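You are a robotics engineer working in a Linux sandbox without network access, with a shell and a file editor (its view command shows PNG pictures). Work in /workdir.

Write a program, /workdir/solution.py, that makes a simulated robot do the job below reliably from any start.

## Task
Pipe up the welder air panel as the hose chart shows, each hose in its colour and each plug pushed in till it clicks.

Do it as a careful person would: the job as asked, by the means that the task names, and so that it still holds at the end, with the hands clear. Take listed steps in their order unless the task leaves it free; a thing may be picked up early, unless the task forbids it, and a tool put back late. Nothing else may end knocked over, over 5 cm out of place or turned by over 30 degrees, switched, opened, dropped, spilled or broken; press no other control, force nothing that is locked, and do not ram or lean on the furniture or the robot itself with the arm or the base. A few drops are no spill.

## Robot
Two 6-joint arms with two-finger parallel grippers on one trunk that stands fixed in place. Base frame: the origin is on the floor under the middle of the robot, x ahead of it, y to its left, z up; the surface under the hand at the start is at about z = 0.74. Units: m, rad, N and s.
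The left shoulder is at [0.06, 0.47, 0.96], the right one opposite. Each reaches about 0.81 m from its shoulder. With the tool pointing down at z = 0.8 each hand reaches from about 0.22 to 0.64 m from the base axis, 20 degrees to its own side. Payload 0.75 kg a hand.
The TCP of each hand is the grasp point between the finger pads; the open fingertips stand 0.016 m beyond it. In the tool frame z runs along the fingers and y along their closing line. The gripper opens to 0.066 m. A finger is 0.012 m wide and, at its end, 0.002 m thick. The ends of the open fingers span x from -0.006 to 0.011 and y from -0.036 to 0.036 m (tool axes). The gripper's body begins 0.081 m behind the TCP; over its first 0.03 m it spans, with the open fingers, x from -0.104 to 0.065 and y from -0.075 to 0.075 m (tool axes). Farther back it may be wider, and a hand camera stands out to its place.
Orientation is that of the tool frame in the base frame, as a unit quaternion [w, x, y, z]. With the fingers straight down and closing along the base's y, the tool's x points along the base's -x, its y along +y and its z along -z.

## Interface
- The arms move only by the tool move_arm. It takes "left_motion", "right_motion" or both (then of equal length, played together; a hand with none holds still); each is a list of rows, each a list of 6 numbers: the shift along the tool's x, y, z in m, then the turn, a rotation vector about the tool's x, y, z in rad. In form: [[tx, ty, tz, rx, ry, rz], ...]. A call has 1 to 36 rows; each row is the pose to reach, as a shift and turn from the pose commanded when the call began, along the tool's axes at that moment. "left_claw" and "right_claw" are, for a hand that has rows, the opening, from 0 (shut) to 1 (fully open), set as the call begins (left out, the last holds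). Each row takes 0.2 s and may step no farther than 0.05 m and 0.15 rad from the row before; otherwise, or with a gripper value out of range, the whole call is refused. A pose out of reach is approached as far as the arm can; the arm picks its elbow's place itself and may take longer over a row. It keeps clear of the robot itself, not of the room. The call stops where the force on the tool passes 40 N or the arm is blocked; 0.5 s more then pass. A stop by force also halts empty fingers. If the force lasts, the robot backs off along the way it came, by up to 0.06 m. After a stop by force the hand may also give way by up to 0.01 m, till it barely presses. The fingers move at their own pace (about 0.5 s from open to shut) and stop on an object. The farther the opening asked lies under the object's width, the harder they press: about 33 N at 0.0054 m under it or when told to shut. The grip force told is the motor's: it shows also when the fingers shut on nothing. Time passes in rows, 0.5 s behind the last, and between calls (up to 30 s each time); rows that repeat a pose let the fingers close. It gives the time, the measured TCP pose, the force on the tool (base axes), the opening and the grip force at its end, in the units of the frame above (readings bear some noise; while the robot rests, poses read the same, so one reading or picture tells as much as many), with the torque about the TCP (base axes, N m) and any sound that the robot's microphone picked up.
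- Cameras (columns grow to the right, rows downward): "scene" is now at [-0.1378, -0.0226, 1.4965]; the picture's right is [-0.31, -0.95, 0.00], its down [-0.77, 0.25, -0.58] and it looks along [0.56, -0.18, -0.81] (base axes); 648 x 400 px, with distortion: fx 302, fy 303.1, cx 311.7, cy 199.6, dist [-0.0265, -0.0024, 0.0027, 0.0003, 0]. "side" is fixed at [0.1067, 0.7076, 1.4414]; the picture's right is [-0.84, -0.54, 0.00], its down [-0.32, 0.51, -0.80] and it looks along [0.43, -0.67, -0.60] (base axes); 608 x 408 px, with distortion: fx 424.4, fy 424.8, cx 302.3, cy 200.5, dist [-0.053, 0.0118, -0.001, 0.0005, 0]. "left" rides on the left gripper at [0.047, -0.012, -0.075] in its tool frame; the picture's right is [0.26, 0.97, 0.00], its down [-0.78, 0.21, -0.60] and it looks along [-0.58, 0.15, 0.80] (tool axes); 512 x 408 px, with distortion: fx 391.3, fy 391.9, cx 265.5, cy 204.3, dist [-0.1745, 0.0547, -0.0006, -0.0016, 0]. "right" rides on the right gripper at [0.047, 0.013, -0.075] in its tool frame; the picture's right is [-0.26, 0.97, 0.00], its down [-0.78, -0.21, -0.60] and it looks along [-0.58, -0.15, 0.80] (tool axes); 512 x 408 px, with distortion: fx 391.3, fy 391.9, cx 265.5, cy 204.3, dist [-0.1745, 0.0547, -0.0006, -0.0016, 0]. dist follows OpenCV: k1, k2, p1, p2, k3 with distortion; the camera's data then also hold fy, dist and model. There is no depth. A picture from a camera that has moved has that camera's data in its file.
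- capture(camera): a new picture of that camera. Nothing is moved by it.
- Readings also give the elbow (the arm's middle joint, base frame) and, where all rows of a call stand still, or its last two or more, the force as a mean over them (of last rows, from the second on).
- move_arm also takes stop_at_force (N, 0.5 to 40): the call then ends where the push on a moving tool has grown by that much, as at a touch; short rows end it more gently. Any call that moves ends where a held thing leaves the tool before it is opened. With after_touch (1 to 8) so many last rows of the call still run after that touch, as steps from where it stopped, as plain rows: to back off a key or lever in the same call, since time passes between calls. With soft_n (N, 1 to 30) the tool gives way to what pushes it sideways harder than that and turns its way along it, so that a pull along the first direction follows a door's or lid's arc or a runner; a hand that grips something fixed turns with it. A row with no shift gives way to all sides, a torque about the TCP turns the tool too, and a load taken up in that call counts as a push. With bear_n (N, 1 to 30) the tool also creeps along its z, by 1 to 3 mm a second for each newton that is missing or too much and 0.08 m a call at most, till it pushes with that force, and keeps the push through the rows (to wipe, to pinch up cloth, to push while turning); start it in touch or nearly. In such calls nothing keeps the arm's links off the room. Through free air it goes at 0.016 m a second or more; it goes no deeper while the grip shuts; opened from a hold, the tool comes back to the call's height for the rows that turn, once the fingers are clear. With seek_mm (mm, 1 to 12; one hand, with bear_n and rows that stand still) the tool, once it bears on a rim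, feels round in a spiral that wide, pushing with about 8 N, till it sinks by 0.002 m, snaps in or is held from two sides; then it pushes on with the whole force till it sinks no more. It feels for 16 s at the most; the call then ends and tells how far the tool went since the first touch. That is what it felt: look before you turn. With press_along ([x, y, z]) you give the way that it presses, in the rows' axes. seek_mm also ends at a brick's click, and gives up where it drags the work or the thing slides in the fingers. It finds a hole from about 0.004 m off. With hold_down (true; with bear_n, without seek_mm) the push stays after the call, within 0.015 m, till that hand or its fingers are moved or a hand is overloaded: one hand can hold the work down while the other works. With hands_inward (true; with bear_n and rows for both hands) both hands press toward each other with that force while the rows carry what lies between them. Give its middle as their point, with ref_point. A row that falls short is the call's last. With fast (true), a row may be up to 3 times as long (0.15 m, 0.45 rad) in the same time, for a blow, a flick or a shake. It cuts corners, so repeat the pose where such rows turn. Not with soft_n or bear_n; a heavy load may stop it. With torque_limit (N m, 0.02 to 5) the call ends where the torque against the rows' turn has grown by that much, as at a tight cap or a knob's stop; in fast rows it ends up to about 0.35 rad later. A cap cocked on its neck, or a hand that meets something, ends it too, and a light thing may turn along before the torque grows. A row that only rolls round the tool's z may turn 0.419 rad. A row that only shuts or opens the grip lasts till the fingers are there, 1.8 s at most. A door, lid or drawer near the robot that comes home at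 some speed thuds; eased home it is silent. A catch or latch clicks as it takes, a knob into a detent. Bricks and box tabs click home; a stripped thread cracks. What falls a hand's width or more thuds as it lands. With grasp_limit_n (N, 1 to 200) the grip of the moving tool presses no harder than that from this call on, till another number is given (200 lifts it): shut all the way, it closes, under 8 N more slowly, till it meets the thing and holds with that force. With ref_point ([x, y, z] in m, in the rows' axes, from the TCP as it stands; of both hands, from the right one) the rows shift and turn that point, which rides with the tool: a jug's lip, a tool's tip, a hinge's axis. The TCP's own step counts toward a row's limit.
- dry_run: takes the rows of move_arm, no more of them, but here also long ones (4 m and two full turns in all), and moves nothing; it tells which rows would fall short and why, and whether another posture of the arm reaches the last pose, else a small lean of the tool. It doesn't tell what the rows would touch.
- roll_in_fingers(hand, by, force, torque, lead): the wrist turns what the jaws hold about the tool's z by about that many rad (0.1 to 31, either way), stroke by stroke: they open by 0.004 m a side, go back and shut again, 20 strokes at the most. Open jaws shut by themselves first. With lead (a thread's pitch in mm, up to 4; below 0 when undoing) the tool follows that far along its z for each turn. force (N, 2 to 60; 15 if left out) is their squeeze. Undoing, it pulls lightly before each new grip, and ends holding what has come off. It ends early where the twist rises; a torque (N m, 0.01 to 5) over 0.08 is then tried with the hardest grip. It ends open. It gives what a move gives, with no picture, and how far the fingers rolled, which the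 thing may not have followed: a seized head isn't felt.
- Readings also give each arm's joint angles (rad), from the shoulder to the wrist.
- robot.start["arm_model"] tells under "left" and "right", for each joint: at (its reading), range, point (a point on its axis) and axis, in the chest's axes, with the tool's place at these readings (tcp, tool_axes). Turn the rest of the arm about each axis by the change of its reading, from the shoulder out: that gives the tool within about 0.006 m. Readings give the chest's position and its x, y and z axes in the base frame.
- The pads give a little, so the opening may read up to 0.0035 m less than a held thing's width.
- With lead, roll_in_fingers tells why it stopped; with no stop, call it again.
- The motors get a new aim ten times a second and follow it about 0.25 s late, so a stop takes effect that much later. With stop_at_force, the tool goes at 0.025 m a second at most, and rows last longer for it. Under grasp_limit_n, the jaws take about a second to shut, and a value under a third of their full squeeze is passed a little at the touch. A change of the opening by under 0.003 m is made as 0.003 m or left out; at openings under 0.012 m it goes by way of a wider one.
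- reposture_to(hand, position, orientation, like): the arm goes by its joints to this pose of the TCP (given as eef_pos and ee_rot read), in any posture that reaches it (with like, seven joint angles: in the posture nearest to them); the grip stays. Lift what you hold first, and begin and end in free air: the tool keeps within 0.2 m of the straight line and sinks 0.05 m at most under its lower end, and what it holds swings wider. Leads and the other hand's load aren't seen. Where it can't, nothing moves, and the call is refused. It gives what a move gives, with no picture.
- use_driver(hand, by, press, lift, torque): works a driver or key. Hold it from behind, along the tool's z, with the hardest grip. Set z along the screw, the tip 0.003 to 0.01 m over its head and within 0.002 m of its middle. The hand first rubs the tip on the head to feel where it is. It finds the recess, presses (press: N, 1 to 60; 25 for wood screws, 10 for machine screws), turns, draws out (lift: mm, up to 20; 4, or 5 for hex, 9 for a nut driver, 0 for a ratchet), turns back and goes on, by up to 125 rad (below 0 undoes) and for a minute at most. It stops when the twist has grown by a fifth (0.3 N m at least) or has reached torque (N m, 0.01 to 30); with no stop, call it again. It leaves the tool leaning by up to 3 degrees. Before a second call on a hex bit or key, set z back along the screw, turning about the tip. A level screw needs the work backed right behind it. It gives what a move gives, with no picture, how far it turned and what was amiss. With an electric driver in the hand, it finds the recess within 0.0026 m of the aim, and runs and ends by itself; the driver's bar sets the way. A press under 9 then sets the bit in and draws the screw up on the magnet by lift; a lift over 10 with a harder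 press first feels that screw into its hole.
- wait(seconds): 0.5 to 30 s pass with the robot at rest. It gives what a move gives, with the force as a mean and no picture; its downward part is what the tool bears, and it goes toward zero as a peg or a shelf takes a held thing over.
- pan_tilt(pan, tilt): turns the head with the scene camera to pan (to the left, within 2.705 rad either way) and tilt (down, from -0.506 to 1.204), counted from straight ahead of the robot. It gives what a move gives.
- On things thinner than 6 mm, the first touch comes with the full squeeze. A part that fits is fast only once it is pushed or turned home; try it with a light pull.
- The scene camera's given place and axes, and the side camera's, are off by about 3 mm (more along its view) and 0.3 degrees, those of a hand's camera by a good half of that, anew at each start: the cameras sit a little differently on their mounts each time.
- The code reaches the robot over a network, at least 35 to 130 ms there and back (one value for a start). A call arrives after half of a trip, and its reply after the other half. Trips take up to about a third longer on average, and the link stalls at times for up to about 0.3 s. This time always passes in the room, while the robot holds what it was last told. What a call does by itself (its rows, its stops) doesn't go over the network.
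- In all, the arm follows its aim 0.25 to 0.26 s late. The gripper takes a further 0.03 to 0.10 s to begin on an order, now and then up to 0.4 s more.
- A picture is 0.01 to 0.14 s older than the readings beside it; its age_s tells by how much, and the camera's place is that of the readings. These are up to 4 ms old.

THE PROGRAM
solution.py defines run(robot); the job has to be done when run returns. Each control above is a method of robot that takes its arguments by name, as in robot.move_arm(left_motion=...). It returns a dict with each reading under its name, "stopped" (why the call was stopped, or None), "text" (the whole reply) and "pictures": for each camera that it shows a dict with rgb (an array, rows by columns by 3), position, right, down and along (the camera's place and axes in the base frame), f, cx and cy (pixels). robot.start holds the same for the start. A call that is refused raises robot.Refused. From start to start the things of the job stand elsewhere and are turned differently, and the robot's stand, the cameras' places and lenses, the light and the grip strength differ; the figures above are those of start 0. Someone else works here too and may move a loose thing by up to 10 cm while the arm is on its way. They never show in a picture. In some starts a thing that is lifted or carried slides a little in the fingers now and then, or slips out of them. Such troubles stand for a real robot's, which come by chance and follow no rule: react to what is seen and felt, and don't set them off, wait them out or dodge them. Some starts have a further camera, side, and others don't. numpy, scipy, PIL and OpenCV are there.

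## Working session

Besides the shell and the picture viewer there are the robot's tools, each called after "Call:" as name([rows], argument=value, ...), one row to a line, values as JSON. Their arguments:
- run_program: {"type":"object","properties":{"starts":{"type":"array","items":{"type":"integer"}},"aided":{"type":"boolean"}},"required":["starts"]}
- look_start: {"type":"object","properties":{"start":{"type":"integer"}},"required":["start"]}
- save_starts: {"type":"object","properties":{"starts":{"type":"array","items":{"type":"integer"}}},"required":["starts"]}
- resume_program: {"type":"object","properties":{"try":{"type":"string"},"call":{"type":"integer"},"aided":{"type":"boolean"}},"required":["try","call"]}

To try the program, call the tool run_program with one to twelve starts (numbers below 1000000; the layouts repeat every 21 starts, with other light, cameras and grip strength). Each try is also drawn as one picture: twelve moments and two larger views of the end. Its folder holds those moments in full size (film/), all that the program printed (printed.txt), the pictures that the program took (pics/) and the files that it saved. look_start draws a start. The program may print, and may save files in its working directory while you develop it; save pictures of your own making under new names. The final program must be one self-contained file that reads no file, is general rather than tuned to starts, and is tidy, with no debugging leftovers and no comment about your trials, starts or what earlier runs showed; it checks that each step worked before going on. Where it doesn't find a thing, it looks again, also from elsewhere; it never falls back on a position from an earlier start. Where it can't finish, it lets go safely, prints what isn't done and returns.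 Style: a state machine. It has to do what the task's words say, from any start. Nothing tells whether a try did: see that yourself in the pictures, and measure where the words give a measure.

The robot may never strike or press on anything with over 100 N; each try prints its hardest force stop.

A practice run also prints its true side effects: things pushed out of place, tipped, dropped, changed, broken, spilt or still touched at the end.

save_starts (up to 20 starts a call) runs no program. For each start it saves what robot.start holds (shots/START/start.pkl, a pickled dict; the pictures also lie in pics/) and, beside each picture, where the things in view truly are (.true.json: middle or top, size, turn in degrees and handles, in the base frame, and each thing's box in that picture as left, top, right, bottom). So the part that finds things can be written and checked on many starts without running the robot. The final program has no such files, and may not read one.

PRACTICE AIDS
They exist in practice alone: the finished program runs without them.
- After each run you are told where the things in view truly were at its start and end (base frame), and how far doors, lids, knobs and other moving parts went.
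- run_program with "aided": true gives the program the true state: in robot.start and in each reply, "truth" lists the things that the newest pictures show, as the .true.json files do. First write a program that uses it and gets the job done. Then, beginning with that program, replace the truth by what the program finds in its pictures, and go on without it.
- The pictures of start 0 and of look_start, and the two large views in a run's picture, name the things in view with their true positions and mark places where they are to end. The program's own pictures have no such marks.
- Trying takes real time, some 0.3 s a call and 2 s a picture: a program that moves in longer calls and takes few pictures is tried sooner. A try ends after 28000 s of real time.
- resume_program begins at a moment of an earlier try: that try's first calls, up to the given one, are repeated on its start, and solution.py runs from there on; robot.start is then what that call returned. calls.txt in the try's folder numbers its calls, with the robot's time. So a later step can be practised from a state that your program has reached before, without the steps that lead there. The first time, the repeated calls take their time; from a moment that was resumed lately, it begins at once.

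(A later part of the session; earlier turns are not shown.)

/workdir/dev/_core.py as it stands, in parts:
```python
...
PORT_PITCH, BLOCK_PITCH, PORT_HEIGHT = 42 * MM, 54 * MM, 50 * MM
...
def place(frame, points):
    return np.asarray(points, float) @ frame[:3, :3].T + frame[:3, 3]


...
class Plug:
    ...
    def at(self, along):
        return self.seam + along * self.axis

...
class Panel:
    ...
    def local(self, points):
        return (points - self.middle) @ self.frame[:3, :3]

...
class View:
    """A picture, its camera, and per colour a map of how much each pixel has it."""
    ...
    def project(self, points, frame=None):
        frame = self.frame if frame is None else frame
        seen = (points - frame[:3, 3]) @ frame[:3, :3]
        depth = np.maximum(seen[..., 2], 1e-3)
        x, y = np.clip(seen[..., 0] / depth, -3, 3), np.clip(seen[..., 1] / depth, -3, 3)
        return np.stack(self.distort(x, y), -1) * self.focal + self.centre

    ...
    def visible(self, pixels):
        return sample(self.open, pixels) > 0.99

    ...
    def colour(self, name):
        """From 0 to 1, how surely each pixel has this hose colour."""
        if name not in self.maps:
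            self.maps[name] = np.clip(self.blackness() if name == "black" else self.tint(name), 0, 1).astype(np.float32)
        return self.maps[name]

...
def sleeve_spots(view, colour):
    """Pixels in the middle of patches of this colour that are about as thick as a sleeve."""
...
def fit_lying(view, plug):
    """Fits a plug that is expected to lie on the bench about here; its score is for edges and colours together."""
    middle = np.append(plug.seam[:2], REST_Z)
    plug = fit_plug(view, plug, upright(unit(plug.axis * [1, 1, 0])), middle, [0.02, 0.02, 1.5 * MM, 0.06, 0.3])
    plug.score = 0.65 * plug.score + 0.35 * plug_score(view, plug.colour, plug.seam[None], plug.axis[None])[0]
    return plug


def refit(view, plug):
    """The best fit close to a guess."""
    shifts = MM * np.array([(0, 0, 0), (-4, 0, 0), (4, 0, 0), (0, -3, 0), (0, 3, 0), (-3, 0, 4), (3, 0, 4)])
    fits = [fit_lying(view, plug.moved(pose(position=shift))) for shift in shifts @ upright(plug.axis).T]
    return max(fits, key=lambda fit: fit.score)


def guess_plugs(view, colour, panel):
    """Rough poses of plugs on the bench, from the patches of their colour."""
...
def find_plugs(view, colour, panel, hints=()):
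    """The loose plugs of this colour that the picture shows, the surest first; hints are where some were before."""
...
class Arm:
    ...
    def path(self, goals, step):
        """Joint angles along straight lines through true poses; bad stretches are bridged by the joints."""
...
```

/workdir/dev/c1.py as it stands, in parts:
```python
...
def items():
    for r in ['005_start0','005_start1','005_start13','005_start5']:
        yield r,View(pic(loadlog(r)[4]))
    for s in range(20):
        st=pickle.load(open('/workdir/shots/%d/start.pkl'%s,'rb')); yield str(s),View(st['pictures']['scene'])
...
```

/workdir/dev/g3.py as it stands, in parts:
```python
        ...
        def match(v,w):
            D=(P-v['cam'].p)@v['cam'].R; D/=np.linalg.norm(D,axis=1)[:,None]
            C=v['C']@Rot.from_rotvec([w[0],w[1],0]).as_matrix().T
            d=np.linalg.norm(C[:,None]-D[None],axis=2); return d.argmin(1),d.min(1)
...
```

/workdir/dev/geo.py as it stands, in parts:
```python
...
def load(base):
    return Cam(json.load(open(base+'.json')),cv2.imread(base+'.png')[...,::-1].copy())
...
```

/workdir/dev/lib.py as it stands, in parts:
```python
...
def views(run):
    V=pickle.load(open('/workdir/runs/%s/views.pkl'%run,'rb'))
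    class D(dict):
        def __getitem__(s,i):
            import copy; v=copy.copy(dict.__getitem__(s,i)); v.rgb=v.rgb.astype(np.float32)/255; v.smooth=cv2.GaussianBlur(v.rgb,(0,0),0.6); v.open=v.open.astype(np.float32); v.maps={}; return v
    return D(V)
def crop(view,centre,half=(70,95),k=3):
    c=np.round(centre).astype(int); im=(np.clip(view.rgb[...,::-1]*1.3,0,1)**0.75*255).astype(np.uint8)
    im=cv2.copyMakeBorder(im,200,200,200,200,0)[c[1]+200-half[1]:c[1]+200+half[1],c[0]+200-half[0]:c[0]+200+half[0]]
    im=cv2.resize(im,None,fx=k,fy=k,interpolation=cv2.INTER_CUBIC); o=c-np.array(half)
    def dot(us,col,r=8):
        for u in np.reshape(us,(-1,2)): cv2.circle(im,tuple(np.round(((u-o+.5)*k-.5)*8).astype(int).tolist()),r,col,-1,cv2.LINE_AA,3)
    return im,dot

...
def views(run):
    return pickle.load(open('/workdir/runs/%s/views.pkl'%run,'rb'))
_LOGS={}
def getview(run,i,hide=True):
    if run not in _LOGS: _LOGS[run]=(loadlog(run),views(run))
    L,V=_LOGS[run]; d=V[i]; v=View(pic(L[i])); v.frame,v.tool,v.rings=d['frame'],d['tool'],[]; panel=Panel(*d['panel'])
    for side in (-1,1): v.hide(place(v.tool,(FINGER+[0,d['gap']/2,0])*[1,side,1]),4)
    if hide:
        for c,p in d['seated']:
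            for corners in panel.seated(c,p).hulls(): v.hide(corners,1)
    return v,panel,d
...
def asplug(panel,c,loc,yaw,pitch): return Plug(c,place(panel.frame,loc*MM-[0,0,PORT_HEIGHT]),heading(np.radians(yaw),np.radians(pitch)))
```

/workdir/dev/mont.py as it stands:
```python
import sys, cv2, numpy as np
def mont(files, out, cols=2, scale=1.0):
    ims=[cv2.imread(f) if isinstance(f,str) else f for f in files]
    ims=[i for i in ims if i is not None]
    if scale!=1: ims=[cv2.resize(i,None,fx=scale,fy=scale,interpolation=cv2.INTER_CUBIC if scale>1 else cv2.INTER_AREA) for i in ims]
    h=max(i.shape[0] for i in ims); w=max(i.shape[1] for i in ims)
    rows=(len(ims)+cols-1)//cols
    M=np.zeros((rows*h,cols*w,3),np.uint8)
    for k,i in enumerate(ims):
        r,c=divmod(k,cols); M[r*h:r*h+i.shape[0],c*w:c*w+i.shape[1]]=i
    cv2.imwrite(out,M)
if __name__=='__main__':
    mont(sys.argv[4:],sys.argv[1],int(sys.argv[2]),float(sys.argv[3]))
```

View /workdir/pics/a.png

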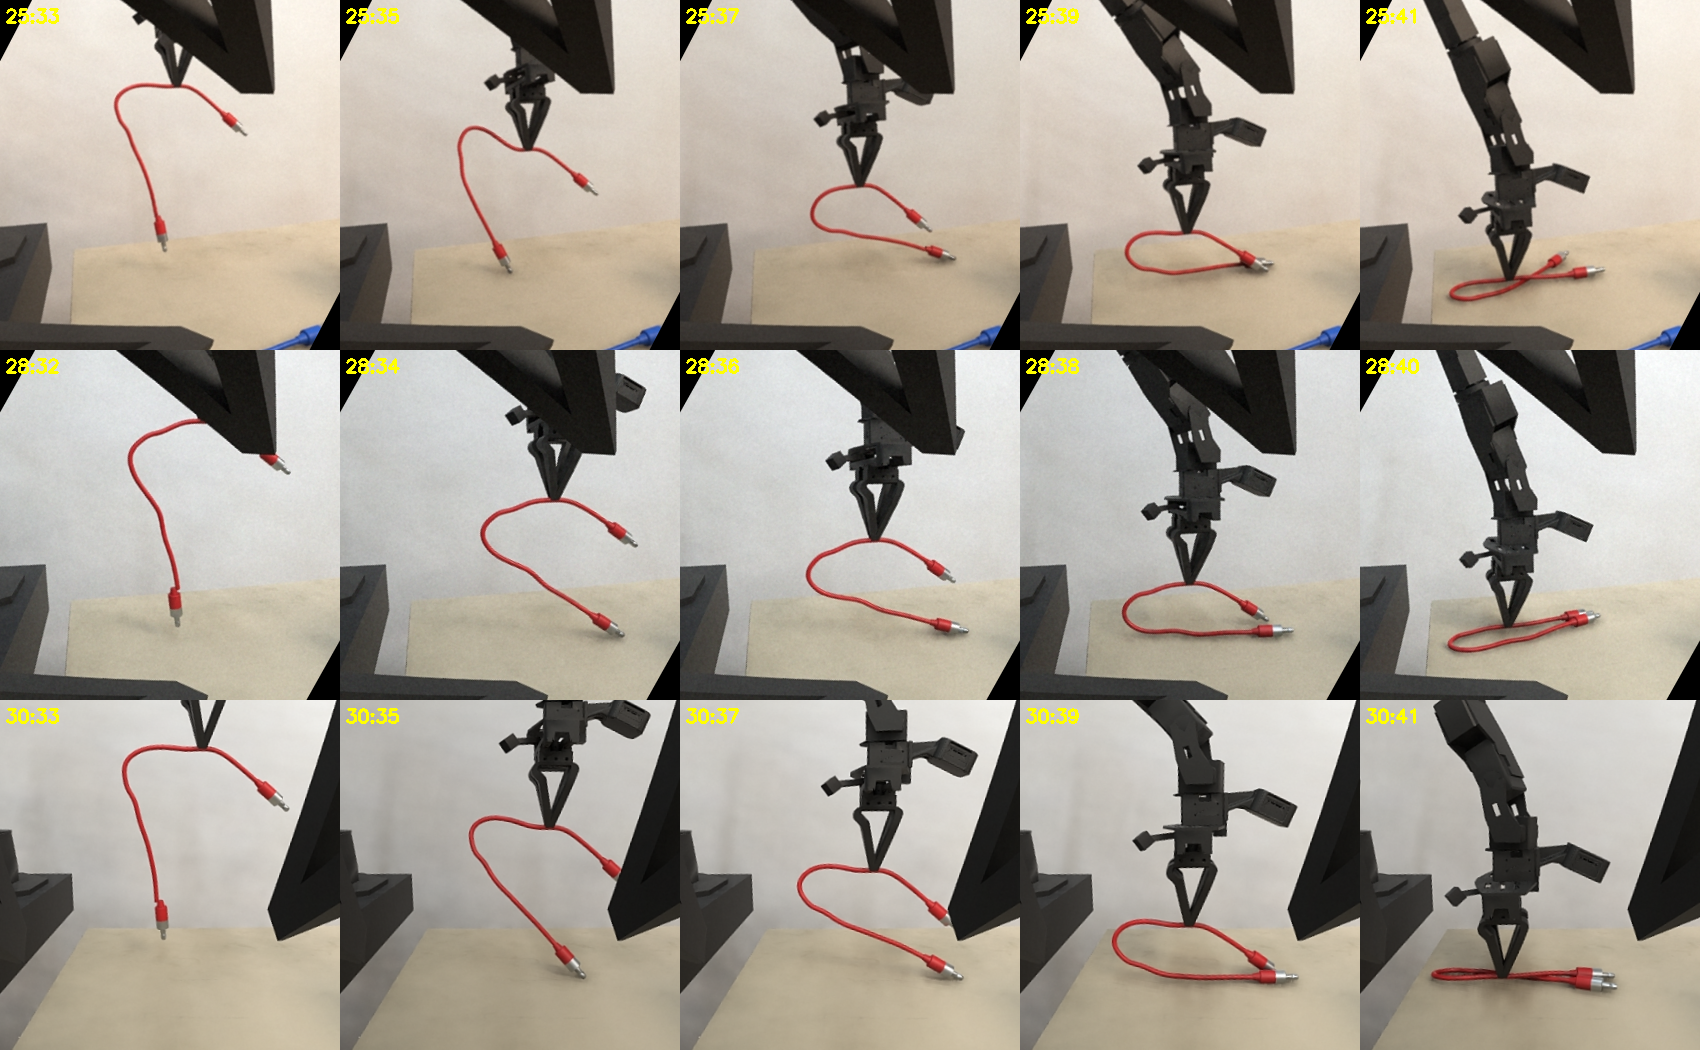

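```bash
cd /workdir/dev; grep -v "feel" ../runs/013_start30/trace.txt | cut -c1-200 | awk '/^RELAY/{p=1} p' | head -130
```

```text
RELAY variant 0 t=38
watch 0.42
    #31 reposture_to  
    move l [378 426 1028] err [0.9 -0.2 -1.0] F [10 -3 3] gap 5.1 q [0.16 -0.12 1.81 -0.04 1.43 0.12]
    move l [388 426 933] err [0.5 0.9 0.5] F [1 0 4] gap 5.1 q [0.15 0.00 2.00 -0.04 1.13 0.12]
    move l [368 411 883] err [0.8 0.2 0.9] F [2 1 4] gap 5.1 q [0.21 0.04 2.15 -0.04 0.94 0.17]
    move l [338 386 823] err [1.6 -0.1 1.5] F [2 1 4] gap 5.1 q [0.31 0.12 2.31 -0.04 0.70 0.28]
    move l [308 376 763] err [1.6 -0.8 2.7] F [2 -1 4] gap 5.1 q [0.38 0.26 2.43 -0.04 0.44 0.35]
    grip gap 24.1 force 0.1
    move l [308 375 880] err [-0.1 0.1 -0.6] F [0 0 -6] gap 24.1 q [0.39 -0.10 2.33 -0.03 0.89 0.35]
    #45 reposture_to  
FIND red2 t=55 #45 
    move l [296 356 912] err [-1.0 -0.2 -0.5] F [1 1 -6] gap 66.0 q [0.47 -0.18 2.29 -0.04 1.02 0.43]
  #47 look rings [0] 
       1 red [-94 515 8]/20/-2 s0.92  
      *2 red [-90 489 8]/-6/1 s0.91  
CHOOSE
FIND blue13 t=56 #47 
    move l [300 470 970] err [-0.8 -0.7 -1.7] F [1 -1 -5] gap 66.0 q [0.02 -0.34 2.23 -0.04 1.24 -0.01]
    move r [370 -439 909] err [-2.1 -0.2 0.1] F [-8 -2 0] gap 66.0 q [0.11 -0.02 2.12 -0.04 1.05 0.14]
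  #50 look rings [13, 14, 15] 
      *13 blue [-66 -366 8]/2/-0 s0.90  
       14 blue [-65 -414 8]/3/2 s0.89  
       11 yellow [-60 -264 8]/22/-1 s0.76  
CHOOSE
APPROACH blue13 t=60 #50 
    move r [383 -464 798] err [0.2 -1.3 1.4] F [2 -0 4] gap 38.9 q [0.02 0.27 2.20 -0.04 0.67 0.03]
  #52 look rings [] 
      *13 blue [-66 -366 7]/2/1 s0.89  
       14 blue [-65 -414 8]/2/1 s0.92  
GRASP blue13 t=62 #52 r b1 tilt 0.00 roll 0.00 skew 0.0 open 27 cost 0.0 at [-66 -366 7]/2/1 s0.89 leash 97 land [-140 -525 8]/0/0 s0.00 over 0
    move r [383 -464 773] err [1.6 0.8 0.5] F [2 -1 5] gap 27.0 q [0.03 0.35 2.20 -0.04 0.59 0.03]
    move r [381 -464 756] err [1.0 0.1 1.8] F [3 1 -6] gap 27.0 q [0.03 0.39 2.21 -0.03 0.54 0.02]
    grip gap 5.3 force 33.0
RELAY variant 1 t=71
watch 0.5
    #62 reposture_to  
    move r [380 -624 1028] err [-1.4 0.3 -1.6] F [-7 5 -6] gap 5.3 q [-0.44 -0.01 1.69 -0.04 1.46 -0.41]
    move r [310 -559 763] err [3.1 -2.6 2.3] F [7 -3 -6] gap 5.3 q [-0.34 0.26 2.42 -0.04 0.45 -0.31]
    grip gap 24.1 force 0.1
    move r [312 -560 880] err [-1.5 0.0 -1.4] F [-0 0 -7] gap 24.1 q [-0.34 -0.10 2.34 -0.04 0.89 -0.31]
    #68 reposture_to  
FIND blue13 t=88 #68 
    move r [298 -554 911] err [-0.8 -0.2 -1.3] F [0 -2 -7] gap 66.0 q [-0.33 -0.21 2.33 -0.04 1.02 -0.30]
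  #70 look rings [15] 
      *13 blue [-127 -481 8]/2/1 s0.92  
CHOOSE
FIND red1 t=89 #70 
    move r [300 -470 970] err [-1.0 -2.7 -1.8] F [1 -0 -6] gap 66.0 q [-0.00 -0.34 2.23 -0.04 1.26 0.03]
    move l [343 383 913] err [-1.5 1.8 0.9] F [-7 3 -1] gap 66.0 q [0.31 -0.08 2.17 -0.04 1.04 0.27]
  #73 look rings [] 
    move l [332 400 913] err [0.6 0.2 0.7] F [7 -2 -1] gap 66.0 q [0.27 -0.12 2.22 -0.04 1.03 0.73]
  #75 look rings [] 
    move l [313 371 913] err [-0.0 0.5 -0.5] F [7 -2 1] gap 66.0 q [0.39 -0.15 2.26 -0.04 1.02 -0.15]
  #77 look rings [0, 1, 2, 3] 
    move l [213 383 913] err [0.6 -0.3 0.4] F [6 -2 -0] gap 66.0 q [0.54 -0.49 2.54 -0.04 1.07 0.50]
  #79 look rings [0] 
    move l [252 490 913] err [-1.1 -0.0 -0.6] F [-5 -1 -1] gap 66.0 q [-0.07 -0.43 2.51 -0.04 1.05 0.38]
  #81 look rings [] 
      *1 red [-108 707 8]/90/-4 s0.80  
CHOOSE
FIND red2 t=101 #81 
    move l [346 375 911] err [-1.7 0.6 0.1] F [-6 2 -1] gap 66.0 q [0.34 -0.06 2.17 -0.04 1.02 0.31]
  #83 look rings [] 
    move l [334 391 911] err [1.3 -0.1 0.8] F [8 -2 -1] gap 66.0 q [0.30 -0.10 2.21 -0.04 1.02 0.76]
  #85 look rings [] 
       1 red [-80 700 8]/57/3 s0.91  
    move l [315 363 911] err [0.3 0.5 -0.4] F [5 -2 -2] gap 66.0 q [0.42 -0.13 2.24 -0.04 1.02 -0.12]
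  #87 look rings [0, 1, 2, 3] 
    move l [216 375 911] err [-0.2 -0.4 0.0] F [6 -5 -1] gap 66.0 q [0.58 -0.46 2.54 -0.04 1.06 0.54]
  #89 look rings [0] 
    move l [254 481 911] err [-1.1 -0.2 -0.1] F [-6 -1 -0] gap 66.0 q [-0.03 -0.42 2.50 -0.04 1.04 0.42]
  #91 look rings [] 
       1 red [-80 700 8]/57/2 s0.72  
      *2 red [-107 708 8]/89/-4 s0.81  
CHOOSE
APPROACH red2 t=112 #91 
    move l [444 507 903] err [-2.4 0.2 -0.5] F [-8 -2 -2] gap 66.0 q [-0.08 0.20 1.85 -0.04 1.07 1.26]
    move l [444 507 798] err [0.3 -1.6 1.2] F [1 0 4] gap 38.9 q [-0.07 0.41 1.95 -0.04 0.77 1.27]
  #94 look rings [] 
       1 red [-81 701 7]/56/2 s0.93  
      *2 red [-109 709 6]/86/-5 s0.91  
GRASP red2 t=117 #94 l b1 tilt 0.00 roll 0.00 skew 0.0 open 27 cost 0.0 at [-109 709 6]/86/-5 s0.91 leash 97 land [-140 395 8]/0/0 s0.00 over 0
    move l [444 507 773] err [0.9 -0.1 1.3] F [1 -0 3] gap 27.0 q [-0.08 0.47 1.96 -0.03 0.70 1.26]
    grip gap 4.3 force 32.8
RELAY variant 2 t=124
watch 0.42
    #103 reposture_to  
    move l [378 296 1028] err [-1.6 0.6 -1.4] F [-7 5 -4] gap 4.3 q [0.52 0.01 1.66 -0.04 1.45 0.49]
    move l [308 360 763] err [1.6 -1.0 1.9] F [2 -1 4] gap 4.3 q [0.44 0.27 2.40 -0.04 0.45 0.40]
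    grip gap 24.3 force 0.1
    move l [308 359 880] err [-0.1 -0.1 -0.1] F [0 0 -6] gap 24.3 q [0.44 -0.08 2.31 -0.04 0.90 0.40]
    #109 reposture_to  
FIND red2 t=141 #109 
    move l [295 326 912] err [-0.8 -0.8 -0.8] F [2 1 -6] gap 66.0 q [0.58 -0.13 2.24 -0.04 1.02 0.53]
  #111 look rings [0, 1] 
       1 red [-148 390 8]/-10/1 s0.90  
      *2 red [-138 459 7]/-2/1 s0.88  
CHOOSE
FIND blue14 t=142 #111 
    move l [300 470 970] err [-0.6 -0.2 -2.3] F [1 -1 -6] gap 66.0 q [0.03 -0.34 2.24 -0.04 1.24 -0.02]
    move r [298 -604 911] err [-0.6 0.9 0.7] F [-6 3 -0] gap 66.0 q [-0.50 -0.14 2.25 -0.03 1.04 -0.47]
  #114 look rings [] 
       13 blue [-123 -482 8]/18/2 s0.92  
    move r [267 -592 911] err [0.3 -1.6 -0.0] F [7 -3 -2] gap 66.0 q [-0.53 -0.25 2.36 -0.04 1.03 -0.99]
  #116 look rings [12, 13, 14, 15] 
       13 blue [-123 -482 8]/18/2 s0.91  
       11 yellow [-59 -264 8]/20/2 s0.90  
    move r [287 -621 911] err [-1.4 0.8 -0.4] F [-7 5 -2] gap 66.0 q [-0.58 -0.15 2.26 -0.03 1.03 -0.05]
  #118 look rings [] 
    move r [168 -604 911] err [0.5 -1.1 1.4] F [6 -5 -0] gap 66.0 q [-0.89 -0.51 2.55 -0.03 1.09 -0.85]
  #120 look rings [15] 
       13 blue [-123 -482 8]/18/2 s0.90  
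    #121 move_arm  right hand out of reach, approached as far as the arm can: row 4 (row 4: the arm would meet the robot's body; short by 0.013 m and 0.07 rad)
    move r [187 -502 911] err [-6.0 -33.6 0.6] F [6 -5 -0] gap 66.0 q [-0.49 -0.66 2.64 -0.03 1.15 -0.79]
find, blue plug for port 15: the hand did not arrive
RECOVER blue14 t=154 #121 
CHOOSE
FIND blue13 t=154 #121 
    #122 reposture_to  
    move r [317 -574 910] err [-1.6 0.5 -0.6] F [-8 2 -2] gap 66.0 q [-0.38 -0.13 2.25 -0.03 1.03 -0.35]
  #124 look rings [] 
      *13 blue [-123 -482 8]/18/2 s0.91  
CHOOSE
APPROACH blue13 t=157 #124 
    move r [331 -607 798] err [1.5 -1.0 2.4] F [3 -1 4] gap 38.9 q [-0.46 0.22 2.27 -0.03 0.65 -0.75]
  #126 look rings [] 
      *13 blue [-123 -481 7]/18/2 s0.92  
GRASP blue13 t=160 #126 r b1 tilt 0.00 roll 0.00 skew 0.0 open 27 cost 0.0 at [-123 -481 7]/18/2 s0.92 leash 97 land [-140 -445 8]/0/0 s0.00 over 0
    move r [331 -607 773] err [1.9 0.4 2.0] F [2 -1 4] gap 27.0 q [-0.45 0.30 2.28 -0.03 0.56 -0.75]
```

View /workdir/runs/013_start30/film.png

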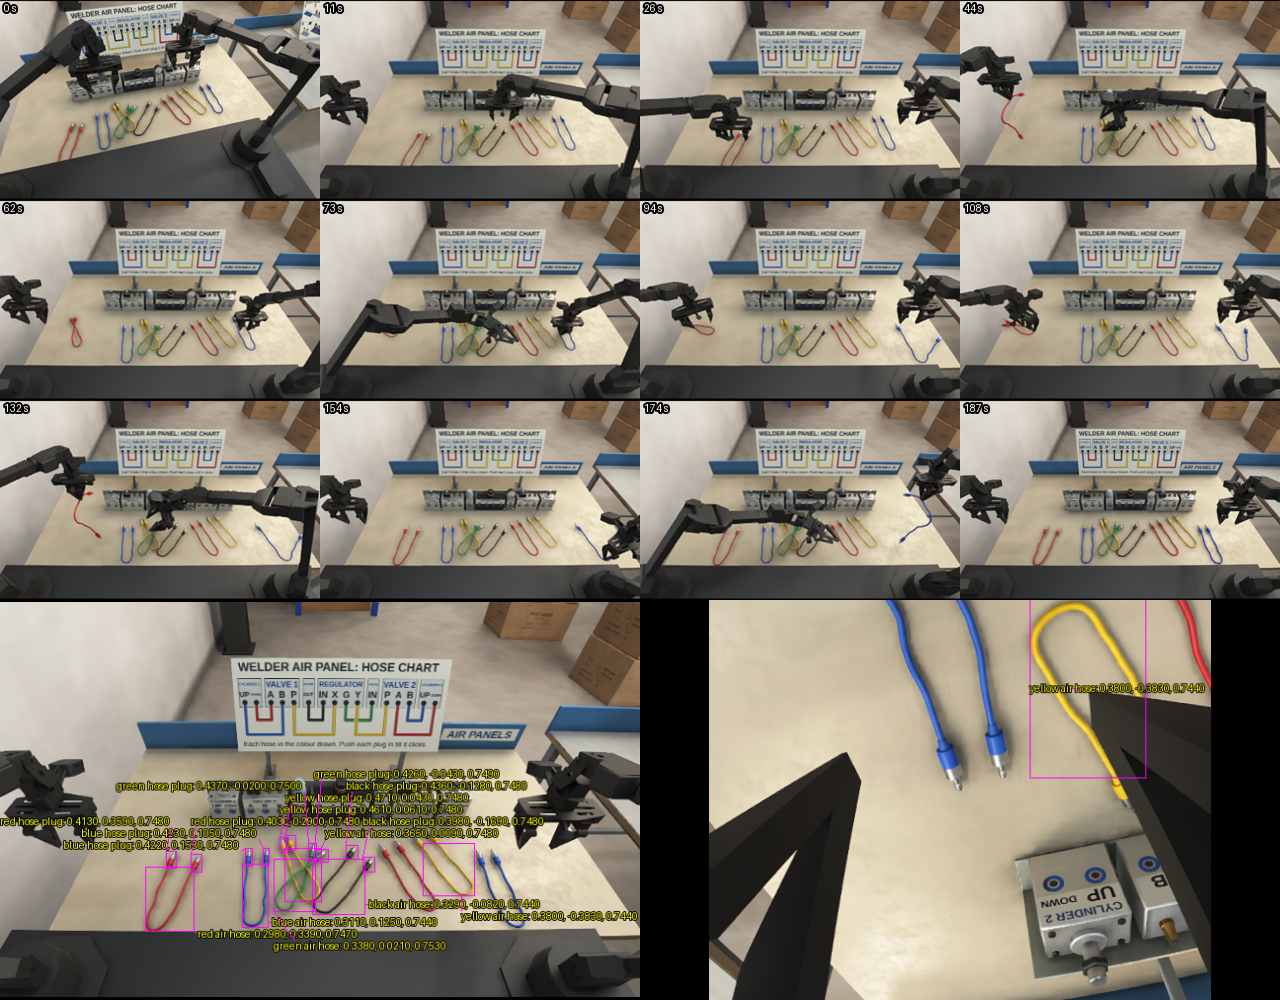

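```bash
cd /workdir/dev; grep -v "feel" ../runs/012_start21/trace.txt | cut -c1-200 | awk '/^GRASP yellow7/{p=1} p' | head -48; echo; grep -v "feel" ../runs/012_start25/trace.txt | cut -c1-200 | awk '/^GRASP blue0/{p=1} p' | head -46
```

```text
GRASP yellow7 t=325 #202 l b1 tilt 0.65 roll 0.00 skew 0.0 open 27 cost 0.5 at [-160 141 7]/43/1 s0.90 land [-120 161 8]/59/0 s0.00 over 0
    move l [374 130 771] err [0.7 -0.3 0.7] F [0 -4 3] gap 26.9 q [1.11 0.79 1.51 -0.74 1.12 2.27]
    move l [382 137 759] err [-0.1 -0.0 -0.1] F [0 2 -6] gap 26.9 q [1.09 0.81 1.52 -0.77 1.09 2.28]
    grip gap 14.7 force 33.2
CARRY yellow7 t=334 #211 
    move l [484 23 807] err [-2.9 3.5 -1.2] F [-8 11 3] gap 14.7 q [0.98 0.84 1.25 -0.77 0.69 1.54]
  #213 look rings [7, 9] held [0.7 0.6 -1.1] pitch -1.3 yaw 0.0 s 0.76 tip [-32.6 -1.3 5.4]
ALIGN yellow7 t=337 #213 roll -0.12
    move l [495 24 804] err [-0.8 1.0 -1.4] F [-8 12 2] gap 14.7 q [0.96 0.88 1.18 -0.71 0.70 1.46]
    push tip [-12.2 -0.8 1.5] F [-9.6 11.4 2.8] gap 14.7 f -
    push tip [-9.2 -3.3 0.7] F [-8.9 13.3 2.0] gap 14.7 f -
  #217 look rings [7, 9] held [1.4 0.5 -1.8] pitch -1.3 yaw -0.2 s 0.83 tip [-10.1 -3.4 0.8]
    push tip [-6.0 -2.3 0.8] F [-9.4 13.3 1.9] gap 14.7 f -
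    push tip [-3.0 0.4 -0.5] F [-10.1 11.4 3.0] gap 14.7 f -
    push tip [-1.0 -1.1 0.1] F [-9.7 12.7 2.4] gap 14.7 f -
INSERT yellow7 t=343 #220 
    push tip [2.4 1.0 1.0] F [-10.9 13.7 2.0] gap 14.7 f 0
    push tip [4.0 -0.3 0.9] F [-10.7 12.5 3.4] gap 14.7 f 0
    push tip [4.6 -0.1 0.7] F [-13.7 12.7 3.2] gap 14.7 f 3
    push tip [4.9 0.0 0.7] F [-12.4 7.4 2.8] gap 14.7 f 6
    push tip [5.9 -0.1 0.7] F [-15.3 10.7 2.5] gap 14.7 f 9
    push tip [6.6 -0.2 0.7] F [-17.7 9.1 1.6] gap 14.7 f 12
PUSH yellow7 t=347 #226 
    push tip [11.5 0.1 1.4] F [-5.7 -4.5 3.3] gap 14.7 f 24
    push tip [13.1 -0.3 0.2] F [-2.3 -9.8 5.7] gap 15.0 f 32
    push tip [13.3 -0.2 0.5] F [-0.7 -9.6 2.4] gap 15.0 f 41
    move l [527 29 801] err [-0.0 -0.0 0.2] F [-2 4 -1] gap 15.0 q [0.91 0.94 1.07 -0.68 0.71 1.35]
    grip gap 20.8 force 0.0
    grip gap 15.0 force 33.2
    push tip [13.2 -0.1 1.0] F [5.6 -6.2 -0.2] gap 15.0 f 27
    push tip [13.5 -0.3 1.0] F [-4.3 4.2 0.3] gap 15.0 f 37
    #235 move_arm  stopped in row 6 (left hand): the force on the tool passed its limit at 40 N (the readings are from after the stop); the commanded pose is now the measured one
    push tip [14.7 -0.5 2.1] F [2.2 -4.8 1.9] gap 15.0 f 48
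RELEASE yellow7 t=361 #235 
    move l [529 28 802] err [0.0 0.0 0.0] F [7 -11 1] gap 15.0 q [0.91 0.94 1.06 -0.70 0.71 1.35]
    grip gap 24.0 force 0.0
    #238 reposture_to  
    move l [510 31 880] err [-0.9 -1.5 -5.4] F [-1 2 -6] gap 24.0 q [0.94 0.78 1.11 -0.63 0.83 1.28]
FINISH yellow7 t=366 #239 
Not done: the red plug for port 2 is not plugged in.
Not done: the red plug for port 3 is not plugged in.
Not done: the red plug for port 13 is not plugged in.
Not done: the red plug for port 16 is not plugged in.
Not done: the blue plug for port 1 is not plugged in.
Not done: the blue plug for port 4 is not plugged in.
Not done: the blue plug for port 14 is not plugged in.
Not done: the blue plug for port 15 is not plugged in.
Not done: the yellow plug for port 8 is not plugged in.

GRASP blue0 t=205 #134 l b1 tilt 0.55 roll 0.06 skew 0.0 open 27 cost 4.0 at [-113 271 7]/8/1 s0.91 land [-110 221 8]/-54/0 s0.00 over 0
    move l [419 367 773] err [0.9 1.0 0.1] F [-5 2 4] gap 26.9 q [0.47 0.38 2.35 -1.73 0.39 2.22]
    move l [428 370 758] err [0.9 -0.7 0.9] F [2 -1 -5] gap 26.9 q [0.45 0.44 2.32 -1.84 0.39 2.31]
    grip gap 14.7 force 32.8
CARRY blue0 t=214 #143 
    move l [484 450 808] err [-0.3 -0.1 -0.5] F [-6 -2 3] gap 14.7 q [-0.12 0.36 2.21 1.48 0.39 -1.44]
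  #145 look rings [0, 2] held [3.7 1.3 -0.3] pitch 0.5 yaw 0.8 s 0.76 tip [-30.9 -3.8 4.8]
ALIGN blue0 t=218 #145 roll -0.36
    move l [497 451 806] err [0.4 0.4 -0.5] F [-7 -2 2] gap 14.7 q [-0.12 0.39 2.16 1.48 0.40 -1.43]
    push tip [-14.4 -0.9 2.0] F [-8.0 -2.0 2.5] gap 14.7 f -
    push tip [-8.2 0.1 1.4] F [-7.0 -1.6 3.3] gap 14.7 f -
  #149 look rings [0, 1, 2] held [3.7 1.3 0.1] pitch 0.1 yaw 0.7 s 0.80 tip [-8.2 -0.2 1.9]
    push tip [-5.4 0.4 0.4] F [-7.5 -0.7 2.8] gap 14.7 f -
    push tip [-3.7 -0.5 -0.2] F [-7.6 -0.9 2.6] gap 14.7 f -
    push tip [-0.1 -0.3 0.7] F [-7.8 0.4 2.0] gap 14.7 f -
INSERT blue0 t=224 #152 
    push tip [3.0 0.1 -0.2] F [-6.7 -0.9 2.6] gap 14.7 f 0
    push tip [5.3 0.6 -0.8] F [-9.4 -1.8 3.4] gap 14.7 f 0
    push tip [7.6 0.8 -0.9] F [-14.6 -0.6 6.4] gap 14.7 f 0
PUSH blue0 t=226 #155 
    push tip [13.9 1.1 -0.8] F [9.9 2.6 0.8] gap 14.6 f 24
    push tip [14.9 0.8 -0.4] F [13.6 3.3 -0.7] gap 14.6 f 32
    push tip [16.6 1.3 0.5] F [19.0 -0.6 -3.3] gap 14.6 f 41
    move l [531 456 803] err [0.1 0.0 0.1] F [4 -0 -5] gap 14.6 q [-0.12 0.47 2.04 1.40 0.41 -1.33]
    grip gap 20.5 force 0.1
    grip gap 14.6 force 32.9
    push tip [16.8 1.6 0.9] F [3.3 -1.8 -0.5] gap 14.6 f 27
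    push tip [18.2 2.0 2.5] F [9.6 -0.8 -0.3] gap 14.4 f 37
    #164 move_arm  stopped in row 5 (left hand): the held thing left the tool; the commanded pose is now the measured one
    push tip [28.6 6.7 12.3] F [-6.8 1.2 5.2] gap 0.0 f 48
push, blue plug for port 1: the plug gives way in the fingers
RECOVER blue0 t=240 #164 
    grip gap 24.0 force 0.1
    #166 reposture_to  
    move l [534 465 880] err [-1.1 1.9 -1.9] F [0 -1 -6] gap 24.0 q [-0.15 0.28 2.01 1.01 0.50 -0.90]
CHOOSE  t=243 #167 
FIND blue3 t=243 #167 
    move l [345 334 912] err [-0.7 -0.6 -0.2] F [0 0 -6] gap 65.9 q [0.45 -0.01 2.10 -0.02 1.08 0.43]
  #169 look rings [1, 2, 3, 4] 
      NOTE port 0 blue depth -1.9 s0.83
       2 red [-134 433 8]/15/1 s0.66  
      *3 blue [-53 214 8]/-38/0 s0.87  
       0 blue [-14 351 49]/0/1 s0.83  
CHOOSE  t=248 #169 
FIND blue0 t=248 #169 
    move l [425 429 953] err [-1.4 -0.5 -0.6] F [-9 1 -1] gap 65.9 q [0.12 0.08 1.83 -0.02 1.25 0.12]
```

```bash
cd /workdir/dev; cat > q1.py <<'E'
from lib import *
run='012_start24'; ims=[]
for i in (118,122,124):
    v,panel,d=getview(run,i)
    print(i,'spots',sleeve_spots(v,'black'))
    for g in guess_plugs(v,'black',panel):
        f=fit_lying(v,g); r=refit(v,f)
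        print('  guess',panel.local(g.seam)*1000,np.degrees(np.arctan2(g.axis[1],g.axis[0])).round(),round(g.score,2),'fit',panel.local(f.seam)*1000,np.degrees(np.arctan2(f.axis[1],f.axis[0])).round(),round(f.score,2),round(r.score,2))
    c=v.project(place(panel.frame,(-0.03,-0.09,-0.042)))
    im,dot=crop(v,c,(60,60),4); dot(sleeve_spots(v,'black'),(0,0,255),20)
    w=View.__new__(View); w.rgb=np.repeat(v.colour('black')[...,None],3,2)/1.3; im2,_=crop(w,c,(60,60),4); ims.append(np.vstack([im,im2]))
cv2.imwrite('/workdir/pics/a.png',np.hstack(ims))
E
python q1.py
```

```text
118 spots [[ 59. 331.]
 [177. 275.]
 [234. 292.]
 [330. 331.]
 [282. 312.]
 [380. 371.]
 [208. 272.]
 [375. 347.]
 [149. 250.]
 [ 30. 396.]
 [ 77. 398.]
 [200. 226.]
 [ 93. 396.]
 [ 45. 378.]
 [322. 357.]
 [114. 268.]
 [156. 310.]
 [146. 327.]
 [ 81. 300.]
 [346. 390.]
 [127. 300.]
 [336. 387.]
 [242. 341.]]
122 spots [[343. 289.]
 [371. 391.]
 [297. 290.]
 [151. 392.]
 [314. 257.]
 [258. 323.]
 [368. 329.]
 [309. 356.]
 [173. 399.]
 [179. 390.]
 [248. 350.]
 [118. 336.]
 [143. 278.]
 [100. 328.]
 [282. 347.]
 [143. 333.]
 [138. 292.]
 [ 96. 363.]
 [219. 343.]
 [197. 276.]
 [271. 388.]
 [180. 337.]
 [164. 275.]
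 [178. 276.]
 [123. 273.]
 [227. 277.]
 [213. 277.]
 [237. 278.]
 [ 76. 306.]
 [109. 273.]
 [391. 348.]
 [344. 352.]
 [ 76. 325.]
 [283. 322.]
 [ 64. 324.]
 [344. 325.]
 [227. 319.]]
  guess [   9.3881 -279.4416  -42.0829] 53.0 0.28 fit [  12.1756 -282.6287  -42.0817] 59.0 0.31 0.32
  guess [   3.1967 -274.0581  -37.5558] 55.0 0.29 fit [  11.9845 -282.2249  -42.0551] 61.0 0.31 0.32
  guess [ -16.2402 -324.4767  -42.0829] -114.0 0.42 fit [ -12.7485 -327.945   -42.0853] -104.0 0.48 0.47
  guess [ -39.6412 -301.1122  -25.9736] -109.0 0.42 fit [ -17.8816 -323.5595  -41.8968] -115.0 0.47 0.49
  guess [ -14.6725 -336.7719  -42.0829] -111.0 0.47 fit [ -14.4301 -338.4414  -42.0223] -108.0 0.52 0.52
  guess [   4.9799 -359.9803  -55.8004] -120.0 0.48 fit [ -11.9108 -341.9311  -42.5117] -102.0 0.53 0.51
124 spots [[216. 367.]
 [294. 387.]
 [161. 345.]
 [194. 354.]
 [136. 341.]
 [320. 391.]
 [182. 321.]
 [118. 363.]
 [210. 391.]
 [492.  18.]
 [ 43. 400.]
 [103. 385.]
 [133. 388.]
 [ 77. 372.]
 [ 24. 403.]
 [ 40. 357.]
 [ 90. 351.]
 [ 52. 339.]
 [140. 368.]
 [230. 394.]
 [191. 383.]]
  guess [-368.7463   49.2818  -42.085 ] 15.0 0.57 fit [-368.4094   51.4781  -42.1147] 0.0 0.45 0.46
  guess [-366.0721   46.1498  -35.6381] -5.0 0.57 fit [-366.4434   51.8353  -41.8373] -11.0 0.31 0.43
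```

View /workdir/pics/a.png

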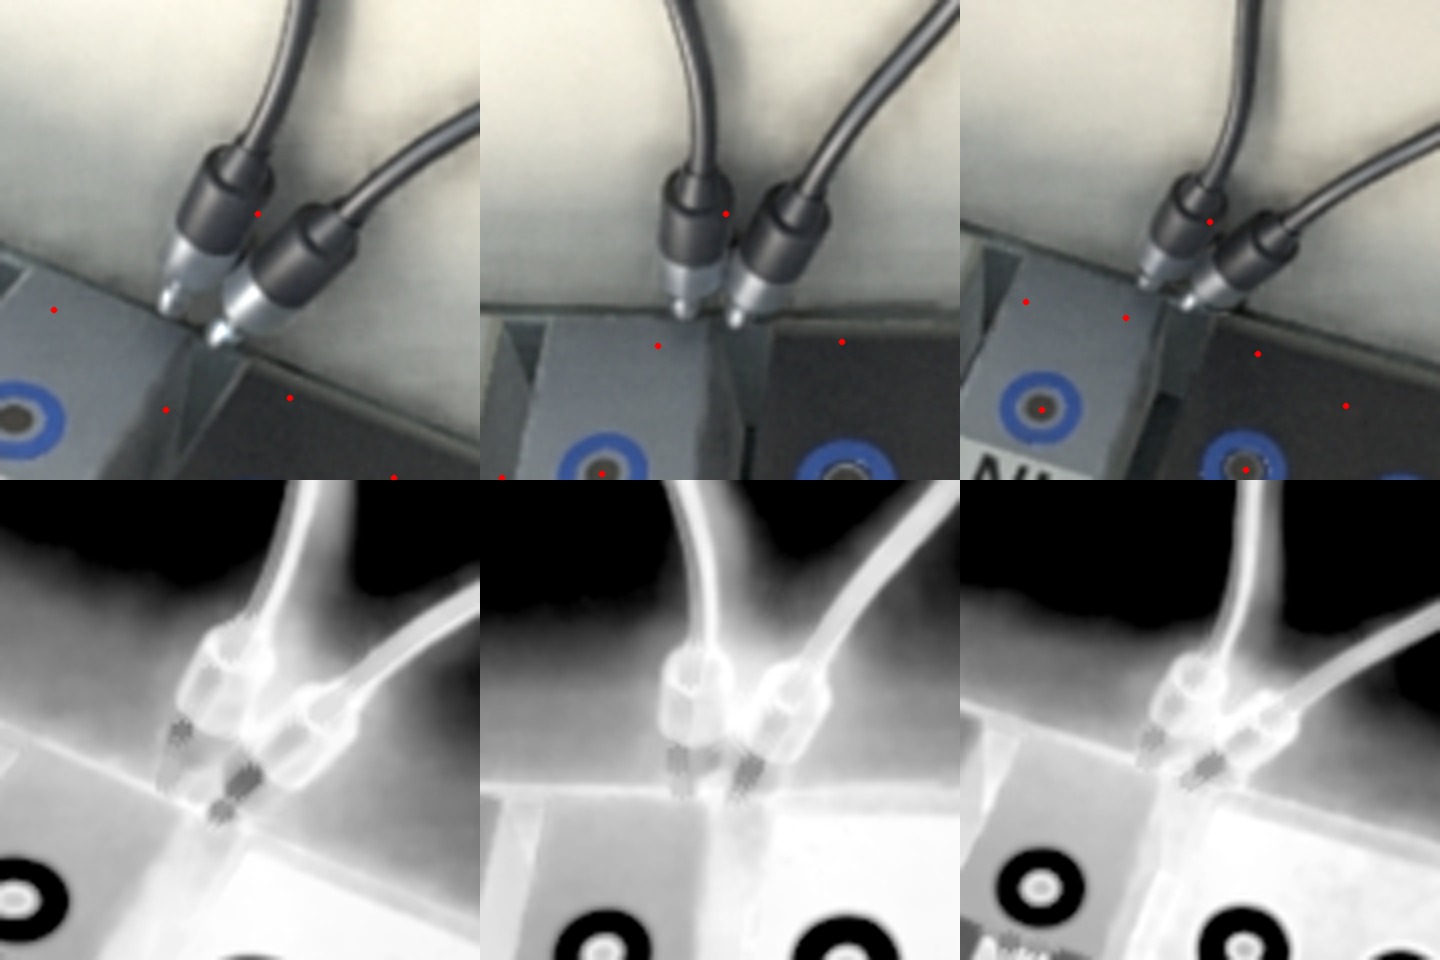

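```bash
cd /workdir/dev; ls ../runs | tr '\n' ' '; cat > q2.py <<'E'
from lib import *
import re,os
# dataset: views with loose black plugs, labelled from the best detections of the same epoch
data=[]
for run in sorted(os.listdir('/workdir/runs')):
    if run[:3] not in ('008','009','010','011','012','013') or not os.path.exists('/workdir/runs/%s/views.pkl'%run): continue
    V=views(run); epoch=0; ep={}; det={}; i=None; holding=False
    for l in open('/workdir/runs/%s/trace.txt'%run):
        if l.startswith(('GRASP','SET_DOWN','RELAY','RELEASE','RECOVER')): epoch+=1
        m=re.match(r'\s+#(\d+) look',l)
        if m: i=int(m.group(1)); ep[i]=epoch
        m=re.match(r'\s+(\*?)\s?(\d+) (\w+) \[(\S+) (\S+) (\S+)\]/(\S+)/(\S+) s(\S+)',l)
        if m and m.group(3)=='black': det.setdefault(epoch,[]).append((float(m.group(9)),np.array([float(m.group(k)) for k in (4,5,6)]),float(m.group(7)),float(m.group(8)),i))
    for i,e in ep.items():
        if i not in V or V[i].get('held') is not None or 'seated' not in V[i]: continue
        if sum(c=='black' for c,p in V[i]['seated'])==2: continue
        labs=[]
        for d in sorted(det.get(e,[]),key=lambda d:-d[0]):
            if d[1][2]<25 and all(np.linalg.norm(d[1]-o[1])>12 for o in labs): labs.append(d)
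        data.append((run,i,labs))
pickle.dump(data,open('blk.pkl','wb')); print(len(data),sum(len(d[2])>0 for d in data))
import collections; print(collections.Counter(d[0][:3] for d in data))
E
python q2.py
```

```text
002_start0 003_start0 003_start1 003_start5 004_start1 004_start13 005_start0 005_start1 005_start13 005_start5 006_start0 006_start1 006_start13 006_start5 007_start1 008_start0 008_start1 008_start13 008_start2 008_start5 008_start7 009_start22 009_start26 009_start34 010_start21 010_start23 010_start24 010_start25 010_start27 010_start28 010_start29 010_start30 011_start22 011_start28 012_start21 012_start24 012_start25 012_start27 012_start28 012_start30 013_start25 013_start28 013_start30 1700 724
Counter({'010': 1090, '012': 242, '008': 233, '013': 69, '009': 39, '011': 27})
```

```bash
cd /workdir/dev; cat > q3.py <<'E'
from lib import *
import _core,collections
from multiprocessing import Pool
cv2.setNumThreads(1)
data=pickle.load(open('blk.pkl','rb'))
rng=np.random.default_rng(0)
sel=[]
for run,i,labs in data:
    foot=any(l[1][0]>-70 and l[0]>0.66 for l in labs)
    if rng.random()<(0.55 if foot else 0.18 if labs else 0.08): sel.append((run,i,labs))
sel+=[('012_start24',i,[(0.9,np.array([-24,-100,8.]),-5,0,0),(0.9,np.array([-22,-82,8.]),-28,0,0)]) for i in (118,122,124)]
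def work(run):
    out=[]
    for r,i,labs in sel:
        if r!=run: continue
        v,panel,d=getview(run,i); t=time.process_time(); ps=find_plugs(v,'black',panel); t=time.process_time()-t
        vis=[l for l in labs if l[0]>0.66 and v.visible(v.project(np.array([asplug(panel,'black',*l[1:4]).at(a) for a in (-0.025,-0.01,0.01)]))).all() and np.linalg.norm(asplug(panel,'black',*l[1:4]).seam-v.eye)<0.4]
        out.append((run,i,labs,vis,[(p.score,(panel.local(p.seam)+[0,0,PORT_HEIGHT])*1000,np.degrees(np.arctan2(p.axis[1],p.axis[0]))) for p in ps],t))
    import lib; lib._LOGS.clear()
    return out
if __name__=='__main__':
    with Pool(2) as P: res=sum(P.map(work,sorted({s[0] for s in sel}),1),[])
    pickle.dump(res,open('blk_%s.pkl'%sys.argv[1],'wb'))
    near=lambda l,p: np.linalg.norm(l[1][:2]-p[1][:2])<8 and abs((l[2]-p[2]+180)%360-180)<20
    for name,cond in (('foot',lambda l:l[1][0]>-70),('open',lambda l:l[1][0]<=-70)):
        S=[max([p[0] for p in r[4] if near(l,p)],default=0) for r in res for l in r[3] if cond(l)]
        print(name,len(S),'missed',sum(s==0 for s in S),'quantiles',np.percentile(S,[5,10,25,50]).round(2))
    F=[(round(p[0],2),r[0],r[1],p[1].round().tolist(),round(p[2])) for r in res for p in r[4] if not any(near(l,p) for l in r[2])]
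    print('unlabelled',len(F),'views',len(res),'time %.2f'%np.mean([r[5] for r in res])); [print(f) for f in sorted(F)[::-1][:int(sys.argv[2])]]
E
time python q3.py old 30
```

```text
foot 52 missed 9 quantiles [0.   0.   0.67 0.72]
open 52 missed 13 quantiles [0.   0.   0.49 0.76]
unlabelled 1 views 260 time 0.16
(np.float64(0.61), '010_start29', 737, [-15.0, 92.0, 8.0], -3)
real	0m22.631s
user	0m43.293s
sys	0m1.127s
```

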